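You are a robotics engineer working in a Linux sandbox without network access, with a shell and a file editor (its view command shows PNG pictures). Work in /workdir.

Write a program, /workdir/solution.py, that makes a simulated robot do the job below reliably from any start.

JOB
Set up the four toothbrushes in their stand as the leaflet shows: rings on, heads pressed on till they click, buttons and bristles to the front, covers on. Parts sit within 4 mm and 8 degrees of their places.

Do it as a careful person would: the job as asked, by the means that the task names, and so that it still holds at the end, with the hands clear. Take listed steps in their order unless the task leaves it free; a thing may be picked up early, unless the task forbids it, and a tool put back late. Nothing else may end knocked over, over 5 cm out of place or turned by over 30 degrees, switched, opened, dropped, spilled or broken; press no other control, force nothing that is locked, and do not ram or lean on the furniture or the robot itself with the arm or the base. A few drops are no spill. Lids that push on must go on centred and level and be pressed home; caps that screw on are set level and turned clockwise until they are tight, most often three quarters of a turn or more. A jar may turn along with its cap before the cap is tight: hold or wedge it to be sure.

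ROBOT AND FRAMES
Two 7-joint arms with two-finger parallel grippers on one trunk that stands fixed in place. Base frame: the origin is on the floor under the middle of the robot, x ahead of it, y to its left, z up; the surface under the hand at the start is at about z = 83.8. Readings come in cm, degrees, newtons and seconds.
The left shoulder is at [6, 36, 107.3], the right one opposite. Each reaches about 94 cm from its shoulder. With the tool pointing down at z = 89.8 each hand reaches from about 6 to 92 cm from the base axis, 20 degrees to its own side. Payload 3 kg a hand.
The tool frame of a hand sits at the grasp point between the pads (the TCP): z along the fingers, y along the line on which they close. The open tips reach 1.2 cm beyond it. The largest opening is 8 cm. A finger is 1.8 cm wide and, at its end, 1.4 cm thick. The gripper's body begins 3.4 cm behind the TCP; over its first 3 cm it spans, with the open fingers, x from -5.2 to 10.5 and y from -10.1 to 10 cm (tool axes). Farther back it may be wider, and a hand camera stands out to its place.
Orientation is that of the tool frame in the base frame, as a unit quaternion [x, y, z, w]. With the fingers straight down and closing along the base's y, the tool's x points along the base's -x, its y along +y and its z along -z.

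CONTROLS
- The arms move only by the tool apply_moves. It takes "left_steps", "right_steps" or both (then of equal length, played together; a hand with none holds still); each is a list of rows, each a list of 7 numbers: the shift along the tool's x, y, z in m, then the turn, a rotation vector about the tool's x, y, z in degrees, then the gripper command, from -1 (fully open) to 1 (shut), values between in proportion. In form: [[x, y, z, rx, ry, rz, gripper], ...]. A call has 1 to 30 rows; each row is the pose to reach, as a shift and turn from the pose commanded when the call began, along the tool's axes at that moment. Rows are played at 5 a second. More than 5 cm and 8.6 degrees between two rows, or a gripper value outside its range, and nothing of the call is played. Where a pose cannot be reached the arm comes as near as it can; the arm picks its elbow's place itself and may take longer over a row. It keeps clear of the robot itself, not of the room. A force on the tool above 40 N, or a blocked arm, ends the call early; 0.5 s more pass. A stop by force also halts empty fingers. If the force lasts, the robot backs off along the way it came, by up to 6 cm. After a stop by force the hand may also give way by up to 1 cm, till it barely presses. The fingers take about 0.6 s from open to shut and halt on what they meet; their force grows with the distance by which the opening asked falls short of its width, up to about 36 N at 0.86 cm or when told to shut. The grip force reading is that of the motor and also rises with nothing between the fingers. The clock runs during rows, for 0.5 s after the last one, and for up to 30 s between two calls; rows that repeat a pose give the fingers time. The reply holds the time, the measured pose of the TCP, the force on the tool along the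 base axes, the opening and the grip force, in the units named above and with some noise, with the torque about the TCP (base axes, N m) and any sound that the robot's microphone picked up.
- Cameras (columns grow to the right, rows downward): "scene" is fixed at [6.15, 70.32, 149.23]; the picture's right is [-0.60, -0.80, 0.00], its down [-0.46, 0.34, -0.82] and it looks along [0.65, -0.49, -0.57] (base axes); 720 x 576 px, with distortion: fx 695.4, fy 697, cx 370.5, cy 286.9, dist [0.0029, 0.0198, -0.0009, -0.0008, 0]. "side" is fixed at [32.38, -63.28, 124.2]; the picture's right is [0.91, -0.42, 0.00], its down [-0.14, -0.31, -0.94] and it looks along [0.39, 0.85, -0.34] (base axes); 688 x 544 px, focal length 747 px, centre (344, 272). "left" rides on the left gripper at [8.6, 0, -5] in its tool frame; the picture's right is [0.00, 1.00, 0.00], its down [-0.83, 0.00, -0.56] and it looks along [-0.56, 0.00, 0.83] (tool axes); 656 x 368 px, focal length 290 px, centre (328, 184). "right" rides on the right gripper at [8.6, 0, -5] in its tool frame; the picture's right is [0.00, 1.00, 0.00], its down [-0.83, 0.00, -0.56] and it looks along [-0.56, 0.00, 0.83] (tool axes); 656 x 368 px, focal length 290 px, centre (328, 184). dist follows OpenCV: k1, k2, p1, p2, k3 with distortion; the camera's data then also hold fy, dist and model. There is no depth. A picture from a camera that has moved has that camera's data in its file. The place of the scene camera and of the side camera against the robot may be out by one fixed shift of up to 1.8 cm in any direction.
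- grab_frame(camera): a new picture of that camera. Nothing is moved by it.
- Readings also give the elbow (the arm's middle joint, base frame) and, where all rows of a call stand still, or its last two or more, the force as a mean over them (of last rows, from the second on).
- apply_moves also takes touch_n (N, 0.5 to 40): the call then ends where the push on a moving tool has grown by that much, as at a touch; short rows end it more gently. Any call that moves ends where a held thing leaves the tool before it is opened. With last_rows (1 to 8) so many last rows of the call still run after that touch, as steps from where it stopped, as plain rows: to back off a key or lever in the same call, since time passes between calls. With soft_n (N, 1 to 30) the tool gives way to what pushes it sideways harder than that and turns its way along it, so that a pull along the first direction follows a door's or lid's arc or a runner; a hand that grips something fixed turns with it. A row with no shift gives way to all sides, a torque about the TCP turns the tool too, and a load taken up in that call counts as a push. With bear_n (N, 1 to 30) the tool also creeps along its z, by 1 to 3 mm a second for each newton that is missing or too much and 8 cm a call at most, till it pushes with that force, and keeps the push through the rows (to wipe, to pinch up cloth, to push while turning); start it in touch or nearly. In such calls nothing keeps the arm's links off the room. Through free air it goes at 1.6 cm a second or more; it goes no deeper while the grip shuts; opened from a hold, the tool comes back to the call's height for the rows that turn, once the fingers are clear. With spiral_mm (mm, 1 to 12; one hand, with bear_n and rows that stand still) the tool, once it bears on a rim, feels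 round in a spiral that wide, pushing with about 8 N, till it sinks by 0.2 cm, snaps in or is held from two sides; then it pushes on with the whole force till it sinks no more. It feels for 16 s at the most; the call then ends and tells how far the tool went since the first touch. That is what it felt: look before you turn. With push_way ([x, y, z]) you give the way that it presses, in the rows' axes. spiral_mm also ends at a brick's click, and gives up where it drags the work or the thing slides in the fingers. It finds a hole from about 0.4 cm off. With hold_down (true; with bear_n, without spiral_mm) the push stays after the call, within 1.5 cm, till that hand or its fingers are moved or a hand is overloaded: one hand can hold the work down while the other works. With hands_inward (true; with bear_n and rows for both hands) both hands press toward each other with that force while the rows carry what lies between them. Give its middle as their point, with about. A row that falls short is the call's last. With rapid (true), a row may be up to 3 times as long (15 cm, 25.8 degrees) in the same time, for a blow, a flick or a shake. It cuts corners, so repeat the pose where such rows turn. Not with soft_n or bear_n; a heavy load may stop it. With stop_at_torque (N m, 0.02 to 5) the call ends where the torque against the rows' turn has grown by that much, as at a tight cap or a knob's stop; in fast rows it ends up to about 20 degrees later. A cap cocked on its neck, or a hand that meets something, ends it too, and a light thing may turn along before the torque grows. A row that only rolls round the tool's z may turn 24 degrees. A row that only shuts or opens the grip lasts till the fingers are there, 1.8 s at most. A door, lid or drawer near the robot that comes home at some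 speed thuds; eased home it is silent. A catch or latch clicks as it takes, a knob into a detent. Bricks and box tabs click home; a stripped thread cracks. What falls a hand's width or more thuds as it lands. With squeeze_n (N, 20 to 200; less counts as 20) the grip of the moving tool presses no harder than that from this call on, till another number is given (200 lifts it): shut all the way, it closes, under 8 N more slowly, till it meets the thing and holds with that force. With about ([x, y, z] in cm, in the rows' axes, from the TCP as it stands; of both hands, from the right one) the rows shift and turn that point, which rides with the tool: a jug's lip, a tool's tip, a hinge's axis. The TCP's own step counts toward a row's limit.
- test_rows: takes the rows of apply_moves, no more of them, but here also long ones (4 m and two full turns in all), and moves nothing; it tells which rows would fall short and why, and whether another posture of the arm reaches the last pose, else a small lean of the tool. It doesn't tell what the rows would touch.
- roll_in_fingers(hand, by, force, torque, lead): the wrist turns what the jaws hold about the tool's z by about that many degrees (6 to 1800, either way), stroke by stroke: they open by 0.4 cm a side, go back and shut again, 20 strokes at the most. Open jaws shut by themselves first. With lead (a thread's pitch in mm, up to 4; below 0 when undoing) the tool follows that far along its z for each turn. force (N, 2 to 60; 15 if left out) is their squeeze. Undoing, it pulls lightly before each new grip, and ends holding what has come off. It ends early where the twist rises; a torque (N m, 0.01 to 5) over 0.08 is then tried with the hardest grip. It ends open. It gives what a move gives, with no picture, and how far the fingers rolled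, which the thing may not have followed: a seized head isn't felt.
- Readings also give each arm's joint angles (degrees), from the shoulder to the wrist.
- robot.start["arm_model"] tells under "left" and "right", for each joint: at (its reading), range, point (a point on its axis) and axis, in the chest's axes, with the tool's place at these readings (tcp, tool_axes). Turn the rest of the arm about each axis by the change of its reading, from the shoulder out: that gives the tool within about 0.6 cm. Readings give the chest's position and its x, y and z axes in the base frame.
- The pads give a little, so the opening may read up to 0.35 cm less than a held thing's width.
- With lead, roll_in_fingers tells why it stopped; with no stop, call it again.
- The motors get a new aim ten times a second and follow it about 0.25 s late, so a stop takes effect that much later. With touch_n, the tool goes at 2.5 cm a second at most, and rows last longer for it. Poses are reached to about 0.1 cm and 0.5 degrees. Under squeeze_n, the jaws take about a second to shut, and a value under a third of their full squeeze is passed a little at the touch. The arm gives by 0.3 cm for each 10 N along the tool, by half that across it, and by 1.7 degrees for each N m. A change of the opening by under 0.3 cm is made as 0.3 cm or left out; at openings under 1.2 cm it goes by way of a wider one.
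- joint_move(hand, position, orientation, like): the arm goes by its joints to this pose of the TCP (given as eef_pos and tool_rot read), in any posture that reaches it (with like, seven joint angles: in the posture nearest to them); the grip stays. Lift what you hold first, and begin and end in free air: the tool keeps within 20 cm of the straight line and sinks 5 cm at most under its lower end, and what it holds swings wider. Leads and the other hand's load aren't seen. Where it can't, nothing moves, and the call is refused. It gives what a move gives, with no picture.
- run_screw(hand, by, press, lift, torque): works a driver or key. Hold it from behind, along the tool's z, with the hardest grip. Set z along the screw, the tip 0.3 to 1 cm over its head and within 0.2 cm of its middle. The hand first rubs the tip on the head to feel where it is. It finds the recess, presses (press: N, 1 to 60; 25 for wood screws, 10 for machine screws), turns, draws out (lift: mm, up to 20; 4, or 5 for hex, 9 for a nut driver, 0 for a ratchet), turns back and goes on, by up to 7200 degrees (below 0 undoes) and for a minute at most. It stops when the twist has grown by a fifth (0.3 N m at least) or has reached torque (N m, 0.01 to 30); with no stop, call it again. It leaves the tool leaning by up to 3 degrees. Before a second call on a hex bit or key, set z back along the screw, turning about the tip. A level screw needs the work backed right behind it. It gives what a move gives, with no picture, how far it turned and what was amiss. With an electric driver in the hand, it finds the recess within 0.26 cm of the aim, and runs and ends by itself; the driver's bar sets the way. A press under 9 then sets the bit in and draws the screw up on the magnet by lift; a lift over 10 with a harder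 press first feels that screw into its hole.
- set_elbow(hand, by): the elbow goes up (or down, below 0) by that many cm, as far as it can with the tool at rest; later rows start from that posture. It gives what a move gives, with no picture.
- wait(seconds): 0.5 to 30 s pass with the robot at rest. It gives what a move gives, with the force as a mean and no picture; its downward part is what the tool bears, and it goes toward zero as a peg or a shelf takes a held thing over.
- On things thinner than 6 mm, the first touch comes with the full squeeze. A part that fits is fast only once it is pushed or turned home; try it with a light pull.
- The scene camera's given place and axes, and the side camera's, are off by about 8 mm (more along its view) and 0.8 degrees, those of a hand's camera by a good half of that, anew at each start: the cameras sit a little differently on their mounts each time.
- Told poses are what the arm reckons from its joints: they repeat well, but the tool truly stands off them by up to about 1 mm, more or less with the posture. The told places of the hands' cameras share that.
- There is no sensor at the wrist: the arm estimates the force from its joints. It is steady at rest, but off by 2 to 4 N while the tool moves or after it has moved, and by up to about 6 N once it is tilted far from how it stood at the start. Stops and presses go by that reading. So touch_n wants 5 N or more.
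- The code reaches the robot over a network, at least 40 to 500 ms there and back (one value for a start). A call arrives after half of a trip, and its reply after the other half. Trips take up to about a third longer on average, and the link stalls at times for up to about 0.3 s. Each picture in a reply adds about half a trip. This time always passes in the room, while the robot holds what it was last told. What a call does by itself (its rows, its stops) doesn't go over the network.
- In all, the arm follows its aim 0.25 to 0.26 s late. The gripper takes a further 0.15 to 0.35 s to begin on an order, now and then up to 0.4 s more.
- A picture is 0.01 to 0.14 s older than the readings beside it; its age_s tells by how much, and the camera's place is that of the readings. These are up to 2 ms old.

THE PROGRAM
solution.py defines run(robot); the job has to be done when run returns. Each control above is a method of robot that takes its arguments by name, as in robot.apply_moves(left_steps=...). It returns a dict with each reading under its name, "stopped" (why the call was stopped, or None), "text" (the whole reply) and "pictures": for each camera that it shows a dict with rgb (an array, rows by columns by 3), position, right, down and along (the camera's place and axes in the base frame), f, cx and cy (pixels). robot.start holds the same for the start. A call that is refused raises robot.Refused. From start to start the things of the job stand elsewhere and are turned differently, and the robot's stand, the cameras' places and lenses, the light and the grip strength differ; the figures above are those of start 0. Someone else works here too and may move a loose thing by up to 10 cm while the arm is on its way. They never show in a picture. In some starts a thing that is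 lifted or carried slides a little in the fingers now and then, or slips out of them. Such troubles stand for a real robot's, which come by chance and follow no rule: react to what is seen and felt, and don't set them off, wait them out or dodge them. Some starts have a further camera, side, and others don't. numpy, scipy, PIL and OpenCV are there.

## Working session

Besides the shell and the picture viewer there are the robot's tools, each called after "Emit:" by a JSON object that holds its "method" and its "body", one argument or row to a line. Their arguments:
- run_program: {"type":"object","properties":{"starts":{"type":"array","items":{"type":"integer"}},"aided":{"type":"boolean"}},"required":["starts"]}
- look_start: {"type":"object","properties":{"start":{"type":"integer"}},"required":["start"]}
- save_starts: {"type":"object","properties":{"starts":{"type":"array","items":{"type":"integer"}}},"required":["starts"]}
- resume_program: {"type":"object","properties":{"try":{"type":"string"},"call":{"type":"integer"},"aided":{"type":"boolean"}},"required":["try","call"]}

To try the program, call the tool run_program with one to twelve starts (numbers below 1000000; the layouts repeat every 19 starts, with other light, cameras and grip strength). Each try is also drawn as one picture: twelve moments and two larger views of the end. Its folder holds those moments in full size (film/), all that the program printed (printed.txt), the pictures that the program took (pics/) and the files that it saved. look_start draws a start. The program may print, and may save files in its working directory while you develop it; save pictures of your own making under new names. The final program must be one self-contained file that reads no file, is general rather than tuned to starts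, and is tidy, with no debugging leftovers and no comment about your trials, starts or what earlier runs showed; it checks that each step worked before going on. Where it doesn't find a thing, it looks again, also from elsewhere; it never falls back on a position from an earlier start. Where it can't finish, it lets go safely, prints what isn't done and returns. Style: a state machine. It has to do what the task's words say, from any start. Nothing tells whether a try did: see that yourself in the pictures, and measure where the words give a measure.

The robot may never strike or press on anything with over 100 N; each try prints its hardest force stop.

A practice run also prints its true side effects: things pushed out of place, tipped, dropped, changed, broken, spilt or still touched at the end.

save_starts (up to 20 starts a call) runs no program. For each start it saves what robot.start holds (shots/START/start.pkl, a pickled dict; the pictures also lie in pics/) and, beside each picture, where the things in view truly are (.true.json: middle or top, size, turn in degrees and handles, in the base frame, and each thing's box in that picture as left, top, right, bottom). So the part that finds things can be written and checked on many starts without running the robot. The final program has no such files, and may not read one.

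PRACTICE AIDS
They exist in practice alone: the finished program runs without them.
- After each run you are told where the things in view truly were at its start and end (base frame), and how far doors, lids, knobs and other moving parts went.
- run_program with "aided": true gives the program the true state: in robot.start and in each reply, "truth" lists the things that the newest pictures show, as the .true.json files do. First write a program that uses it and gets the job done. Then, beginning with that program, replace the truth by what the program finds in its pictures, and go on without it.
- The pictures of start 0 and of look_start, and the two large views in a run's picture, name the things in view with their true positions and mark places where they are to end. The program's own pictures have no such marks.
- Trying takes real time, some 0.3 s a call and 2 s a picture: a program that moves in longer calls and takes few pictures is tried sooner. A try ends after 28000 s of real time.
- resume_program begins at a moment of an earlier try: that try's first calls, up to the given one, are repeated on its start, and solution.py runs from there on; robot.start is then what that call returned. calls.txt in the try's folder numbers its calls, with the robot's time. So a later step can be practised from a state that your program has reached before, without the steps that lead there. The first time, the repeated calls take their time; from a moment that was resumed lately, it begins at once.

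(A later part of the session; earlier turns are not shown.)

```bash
        move.target[:2, 3] = move.part.frame[:2, 3]
        for share in (1.0, 0.6, 0.3):
            stroke = share * np.clip(-room.askew_brush(move.slot), -30, 30)
            first, last = (spun(move.at_target(0), side * stroke / 2) for side in (-1, 1))
            if all(obstacles.from_arm(arm, raised(tool, rise), move.grip.release) > 0.1
                   for tool in (first, last) for rise in (0, move.grip.hover)):
                break
        arm.follow([raised(first, move.grip.hover)])
        self.way_out = arm.tool
        if arm.feel_towards(first, 6) and self.height_left() > 0.3:
            raise Setback(f"the fingers met something on their way down to the {move.part}")
        arm.shut()
        arm.follow([last])
        room.shift_thing(handle, spun(handle.frame, stroke))
        self.way_out = raised(last, move.grip.hover)
        arm.open_to(move.grip.release)
        self.withdraw()
        return self.verify

    # ---- states: getting over a setback

    def recover(self):
        """Gets the hand free. Everything is looked at again once it is empty."""
        if self.move:
            arm = self.move.arm
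            if arm.load:
                return self.regain
            arm.open_to(max(arm.span, self.move.grip.release))
            self.way_out = None
            self.lift_clear(arm, least=self.move.grip.hover / 2)
        return self.choose

    def regain(self):
        """Finds out how the part sits in the fingers now, and goes on with it or puts it down."""
        move, arm = self.move, self.move.arm
        found = sight_held(self.room, arm, arm.look(), slid=True)
        if found.support > LEAST_SUPPORT:
            arm.in_hand = inverse(arm.tool) @ found.frame
        elif self.tries[move.step] > 1:
            return self.leave_load
        self.way_out = None
        self.lift_clear(arm, least=0)
        to_seat = not move.relay and self.tries[move.step] % 3 != 0
        onward = Planner(self.room, self.arms, self.failed_ways).onward(move, to_seat)
        if onward is None or self.tries[move.step] > MOST_TRIES + 1:
            return self.leave_load
        self.move = onward
        return self.carry

    def leave_load(self):
        """Lowers the held part onto whatever is under it and lets go of it there."""
        arm = self.move.arm
        shape, frame = arm.held_body()
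        height = apply(frame, shape.corners)[:, 2].min() - self.room.counter
        arm.feel_towards(raised(arm.tool, -height - 0.3), 5)
        arm.open_to(self.move.grip.opening)
        return self.recover

    def finish(self):
        steps = [functools.partial(self.park, arm) for arm in self.arms]
        if self.move:
            steps[:0] = [self.leave_load, self.recover] if self.move.arm.load else [self.recover]
        for step in steps:
            try:
                step()
            except (Setback, self.robot.Refused) as setback:
                print(f"While clearing away: {setback}.")
        faults = {**self.flaws, **dict.fromkeys(self.room.open_steps(), "isn't fitted")}
        for (kind, slot), fault in faults.items():
            print(f"Not done: the {kind} of brush {slot + 1} from the left {fault}.")
        if not faults:
            print("All four brushes are set up.")


def run(robot):
    Job(robot).run()
E
python3 - <<'E'
def sub(path, old, new, count=1):
    s=open(path).read(); assert s.count(old)>=1, (path, old); open(path,'w').write(s.replace(old,new,count))
sub('src/40_room.py','''    def note_posts(self):''','''    def askew(self, part):
        return wrap(yaw_of(part.frame) - yaw_of(self.stand.frame))

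    def askew_brush(self, slot):
        """How far a brush is turned from the front, taking its button and its bristles together."""
        return np.mean([self.askew(part) for kind in ("handle", "head") if (part := self.fitted(kind, slot))])

    def take_off(self, parts):
        """Forgets fitted parts, and what was fitted to them."""
        self.parts = [part for part in self.parts if part not in parts]
        orphans = [part for part in self.parts if part.slot is not None and not self.base(part.kind, part.slot)]
        if orphans:
            self.take_off(orphans)

    def note_posts(self):''')
sub('src/45_stock.py','''def seek_front(''','''def in_place(room, part, view):
    """Whether a fitted part shows at its seat. A head's cover speaks for it."""
    shown = part.kind == "head" and room.fitted("cover", part.slot) or part
    if borne_out(sight_fitted(room, shown, view, loose=1.4), shown):
        return True
    bare = Room()
    bare.parts = [other for other in room.parts if other is not shown]
    return shown is not part and borne_out(sight_fitted(bare, part, view, loose=1.4), part)


def seek_front(''')
sub('src/45_stock.py','''    """Whether a fitted part shows at its seat. A head's cover speaks for it."""
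    shown = part.kind == "head" and room.fitted("cover", part.slot) or part
    if borne_out(sight_fitted(room, shown, view, loose=1.4), shown):
        return True
    bare = Room()
    bare.parts = [other for other in room.parts if other is not shown]
    return shown is not part and borne_out(sight_fitted(bare, part, view, loose=1.4), part)
''','''    """Whether a fitted part shows at its seat. A cover speaks for the head that it hides."""
    shown = part.kind == "head" and room.fitted("cover", part.slot) or part
    return borne_out(sight_fitted(room, shown, view, loose=1.4), shown)
''')
sub('src/50_job.py','''        if unseen:
            room.take_off(unseen)
''','''        if unseen:
            unseen = [part for part in unseen if part.kind != "head" or not room.fitted("cover", part.slot)]
            room.take_off(unseen)
''')
# hook
s=open('dev/hook.py').read()
s=s.replace('''_T = {"truth"''','''_T = {"truth"''').replace('''def _tframe(t)''','''def lean_of(frame): return math.degrees(math.acos(np.clip(frame[2, 2], -1.0, 1.0)))
def _tframe(t)''',1)
s=s.replace("F {self.force}","F {np.array(r[self.side + '_ft_force'])}")
s=s.replace('''        if e[0] > 1.8 and not o and not r["stopped"]: _say(r["text"])\n''','')
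s=s.replace('''r = f(*a, **k); _say(''','''r = f(*a, **k); _say(''').replace('''lambda r, room, th, *a: f"{th} s {r.support:.2f}/{r.count}''','''lambda r, room, th, *a: f"{th} s {r.support:.2f}/{r.count} own {r.support_of(th.colour):.2f} b {r.support_of('button'):.2f}''')
s=s.replace("{m.slot if m.slot is not None else m.target[:3,3]}","{m.slot} {m.target[:3,3] if m.relay else ''}")
s=s.replace("side {wrap(side-180):.0f} pitch {math.degrees(math.asin(m.grasp[:3,2]@heading(side))):.0f}","side {wrap(m.way[2]-180):.0f} pitch {m.way[3]}")
s=s.replace('''"verify", "check", "recover", "regain")''','''"verify", "inspect", "recover", "regain", "twist", "leave_load")''')
s=s.replace("_restore(self); return self.choose","_restore(self); self.surveyed = True; self.inspected = False; return self.choose")
s=s.replace('''if name == "choose": _checkpoint(self)''','''if name == "choose" and self.surveyed: _checkpoint(self)''')
s=s.replace("MOST_SETBACKS = 3","MOST_SETBACKS = 8")
s=s.replace('''_wrap("sight_loose"''','''_untwist = Arm.untwist
def _untwist2(self, goal):
    _say("    UNTWIST", self.side, self.tool[:3, 3], self.readings[self.side + "_joint angles"]); _untwist(self, goal); _say("      ->", self.tool[:3, 3], self.readings[self.side + "_joint angles"])
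Arm.untwist = _untwist2
_wrap("sight_loose"''',1)
open('dev/hook.py','w').write(s)
s=open('dev/t5.py').read()
s=s.replace("tool_pose((48,48*s.sign,112),0)","tool_pose((61,52*s.sign,111),0,-12)").replace("Planner(R,A)","Planner(R,A,[])").replace("find_route(R,a,hov,Obstacles(R).top+3)","find_route(R,a,hov)").replace("find_route(R,a,goal,0)","find_route(R,a,goal)").replace("raised(p.frame@m.grasp,3.2)","raised(p.frame@m.grasp,2.9)")
s=s.replace('''fl+=f" ^{r[0][2,3]-max(goal[2,3],a.tool[2,3]):.0f}"''','''
            Z=np.array([(x@a.in_hand)[2,3]-83.8 for x in paced([a.tool,*r],1.2)]); fl+=f" n{len(Z)}"+(f" z{Z.min():.1f}/{np.median(Z):.1f}/{Z.max():.1f}" if kind=='handle' else '')''')
s=s.replace("p.slot=m.slot","p.slot=None if m.relay else m.slot").replace("'R' if m.slot is None else m.slot","'R' if m.relay else m.slot")
open('dev/t5.py','w').write(s)
E
python3 dev/build.py; export OMP_NUM_THREADS=1; (python3 dev/t5.py 0 2 4 6 9 > /tmp/a.txt 2>&1 & python3 dev/t5.py 14 15 17 18 > /tmp/b.txt 2>&1; wait); cat /tmp/a.txt /tmp/b.txt
```

```text
0 29 ha1l 0/0 c1 n53 z1.7/3.7/4.4 | ha0l 0/0 c2 n32 z2.0/3.9/4.4 | ha2l 0/0 c1 n37 z3.7/4.4/4.4 | ha3l 0/0 c1 n60 z1.6/3.7/4.4 | ri1l 0/0 c1 n33 | ri2l 15/0 c1 n62 | ri3l 15/0 c1 n51 | ri0l 15/0 c1 n45 | he0l -35/20 c5 n53 | he1l 10/25 c4 n56 | he3r 22/25 c3 n57 | he2l 0/0 c4 n39 | co2l 90/10 c2 n55 | co3r 90/20 c2 n56 | co1l -90/-10 c1 n47 | co0l 0/0 c0 n55
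2 50 ha3l 0/30 c2 n58 z2.0/3.9/4.4 | ha2l 0/25 c2 n28 z3.7/4.4/4.4 | ha1l 0/25 c3 n54 z1.7/3.7/4.4 | ha0l 0/20 c2 n25 z3.2/3.7/4.4 | ri3l 0/20 c2 n52 | ri1l -165/10 c2 n39 | ri2l 15/20 c2 n62 | ri0l 15/10 c1 n43 | heRr -10/10 c13 n45 | heRr 0/20 c13 n28 | heRr 0/25 c14 n77 | he2l 10/30 c4 n31 | he3l 10/30 c5 n24 | he1l -35/20 c3 n29 | he0l -35/10 c3 n25 | coRr 0/20 c12 n37 | co3l 0/30 c3 n46 | co2l 0/25 c2 n44 | co1l 0/20 c1 n41 | co0l 0/10 c1 n42
4 26 ha3l 0/20 c2 n57 z2.6/4.4/4.4 | ha2l 0/10 c2 n28 z3.7/4.4/4.4 | ha1l 0/10 c2 n53 z1.6/3.7/4.4 | ha0l 0/0 c1 n26 z2.9/3.7/4.4 | ri3l 0/10 c2 n53 | ri2l 15/10 c1 n64 | ri1l -15/0 c1 n34 | ri0l 15/0 c1 n44 | he0r 22/25 c4 n60 | he1r 10/25 c3 n65 | he2r 10/25 c4 n39 | he3r 35/20 c4 n26 | co0l 0/25 c3 n54 | co2r 0/20 c3 n51 | co1r -90/20 c2 n44 | co3r 0/10 c1 n51
6 38 ha0l 0/10 c3 n35 z1.7/3.7/4.4 | ha1l 0/25 c2 n59 z1.6/2.9/4.4 | ha2l 0/10 c2 n34 z3.7/4.4/4.4 | ha3l 0/10 c2 n57 z1.7/3.7/4.4 | ri0l 15/10 c2 n41 | ri2l -30/10 c1 n59 | ri3l 0/10 c1 n51 | ri1l -15/10 c1 n30 | heRr 0/10 c12 n85 | he1r 22/30 c5 n62 | he2r 10/30 c5 n37 | he3r 35/20 c3 n28 | he0l -10/20 c3 n31 | coRr 90/20 c11 n49 | co1l 0/30 c3 n49 | co2r 90/30 c3 n49 | co3r 0/20 c2 n52 | co0l 90/20 c1 n33
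9 27 ha3l -90/25 c5 n63 z1.6/3.8/4.4 | ha2l -90/10 c4 n28 z1.6/3.7/4.4 | ha1l -45/0 c3 n61 z1.6/3.7/4.4 | ha0l -45/0 c3 n40 z1.8/4.0/4.8 | ri3l 30/20 c2 n48 | ri2l 0/10 c1 n61 | ri1l -15/0 c1 n36 | ri0l 0/0 c1 n53 | he3r -35/30 c6 n32 | he2r -35/25 c4 n55 | he1r -35/20 c3 n43 | he0r 0/0 c3 n62 | co3l 0/20 c3 n42 | co2r 90/20 c3 n61 | co0r -90/10 c2 n55 | co1r 0/20 c1 n44
14 51 ha3l 0/25 c2 n64 z1.7/2.0/4.4 | ha2l 0/25 c2 n28 z3.7/4.4/4.4 | ha1l 0/20 c2 n60 z1.6/2.5/4.4 | ha0l 0/10 c2 n23 z3.7/3.7/4.4 | ri3l -15/20 c2 n56 | ri2l -120/20 c2 n65 | ri1l 0/10 c2 n36 | ri0l -45/10 c1 n46 | heRr 22/20 c13 n40 | heRr 0/30 c13 n62 | he2l 22/30 c6 n30 | he1l -10/20 c3 n27 | heRr 10/20 c14 n54 | he3l 10/25 c4 n25 | he0l -10/20 c3 n29 | coRr 0/10 c11 n37 | co3l 0/30 c3 n44 | co2l 0/25 c2 n43 | co0l 0/20 c1 n42 | co1l 0/20 c1 n43
15 40 ha3l 0/30 c2 n59 z1.7/3.9/4.4 | ha2l 0/30 c3 n29 z3.3/4.4/4.4 | ha1l 0/25 c2 n55 z1.7/3.7/4.4 | ha0l 0/20 c2 n25 z3.4/3.7/4.4 | ri3l -45/25 c3 n53 | ri2l 60/20 c2 n64 | ri1l -15/20 c2 n33 | ri0l -15/20 c2 n43 | heRr 35/10 c13 n32 | he1r 22/30 c6 n50 | he0l 35/10 c6 n33 | he2r 22/30 c4 n55 | he3r 10/30 c4 n30 | coRr 0/10 c11 n32 | co2r -180/30 c3 n60 | co1l 0/30 c3 n43 | co3r 0/20 c3 n43 | co0l 0/20 c1 n34
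17 40 ha3l 0/30 c2 n56 z2.7/3.9/4.4 | ha2l 0/25 c3 n26 z3.7/4.4/4.4 | ha1l 0/25 c3 n59 z1.6/3.7/4.4 | ha0l 0/10 c2 n23 z3.7/3.7/4.4 | ri3l 75/20 c2 n51 | ri2l 15/10 c2 n64 | ri1l -30/10 c1 n44 | ri0l 15/0 c1 n43 | heRr 0/20 c12 n35 | heRr 22/30 c12 n19 | he2r 10/30 c4 n61 | he3r 22/30 c4 n40 | he1l -35/10 c3 n30 | he0l -35/10 c2 n42 | co2r 90/30 c4 n50 | co3r 90/30 c3 n52 | co1l 0/30 c3 n48 | co0l 0/20 c2 n48
18 74 ha3l 0/30 c4 n56 z3.2/4.2/4.4 | ha2l 0/30 c4 n27 z3.7/4.4/4.4 | ha1l 0/30 c3 n60 z1.8/3.7/4.4 | ha0l 0/25 c2 n24 z3.3/3.7/4.4 | ri3l -30/25 c5 n60 | ri2l -15/25 c3 n70 | ri1l 0/20 c2 n35 | ri0l 0/20 c2 n45 | heRr -10/10 c13 n41 | heRr 35/10 c16 n35 | he2r 10/30 c4 n57 | he3r 22/30 c5 n30 | he1l -10/30 c4 n29 | he0l -10/25 c3 n27 | coRr 0/10 c12 n30 | co3r 90/30 c4 n44 | co1l 0/30 c3 n39 | co0l 0/25 c2 n34 | cover NONE
```

```bash
cd /workdir && ls && ls src dev && wc -l src/*.py
```

```text
dev
pics
runs
shots
solution.py
src
start0
view
dev:
__pycache__
build.py
cal0.py
cal00.py
cal005.pkl
cams0.pkl
colstat.py
dims.py
heads.pkl
hook.py
lib0.py
lib1.py
mont.py
pr.sh
prep.pkl
prep.py
resume.txt
rv.py
sol.py
src_ctx3
t1.py
t2.py
t3.py
t4.py
t5.py
t6.py
truth.py
truth.txt
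try_cal.py
util.py

src:
00_head.py
10_shapes.py
20_vision.py
25_finding.py
30_arm.py
40_room.py
45_stock.py
50_job.py
  107 src/00_head.py
  195 src/10_shapes.py
  387 src/20_vision.py
  218 src/25_finding.py
  164 src/30_arm.py
  407 src/40_room.py
  103 src/45_stock.py
  401 src/50_job.py
 1982 total
```

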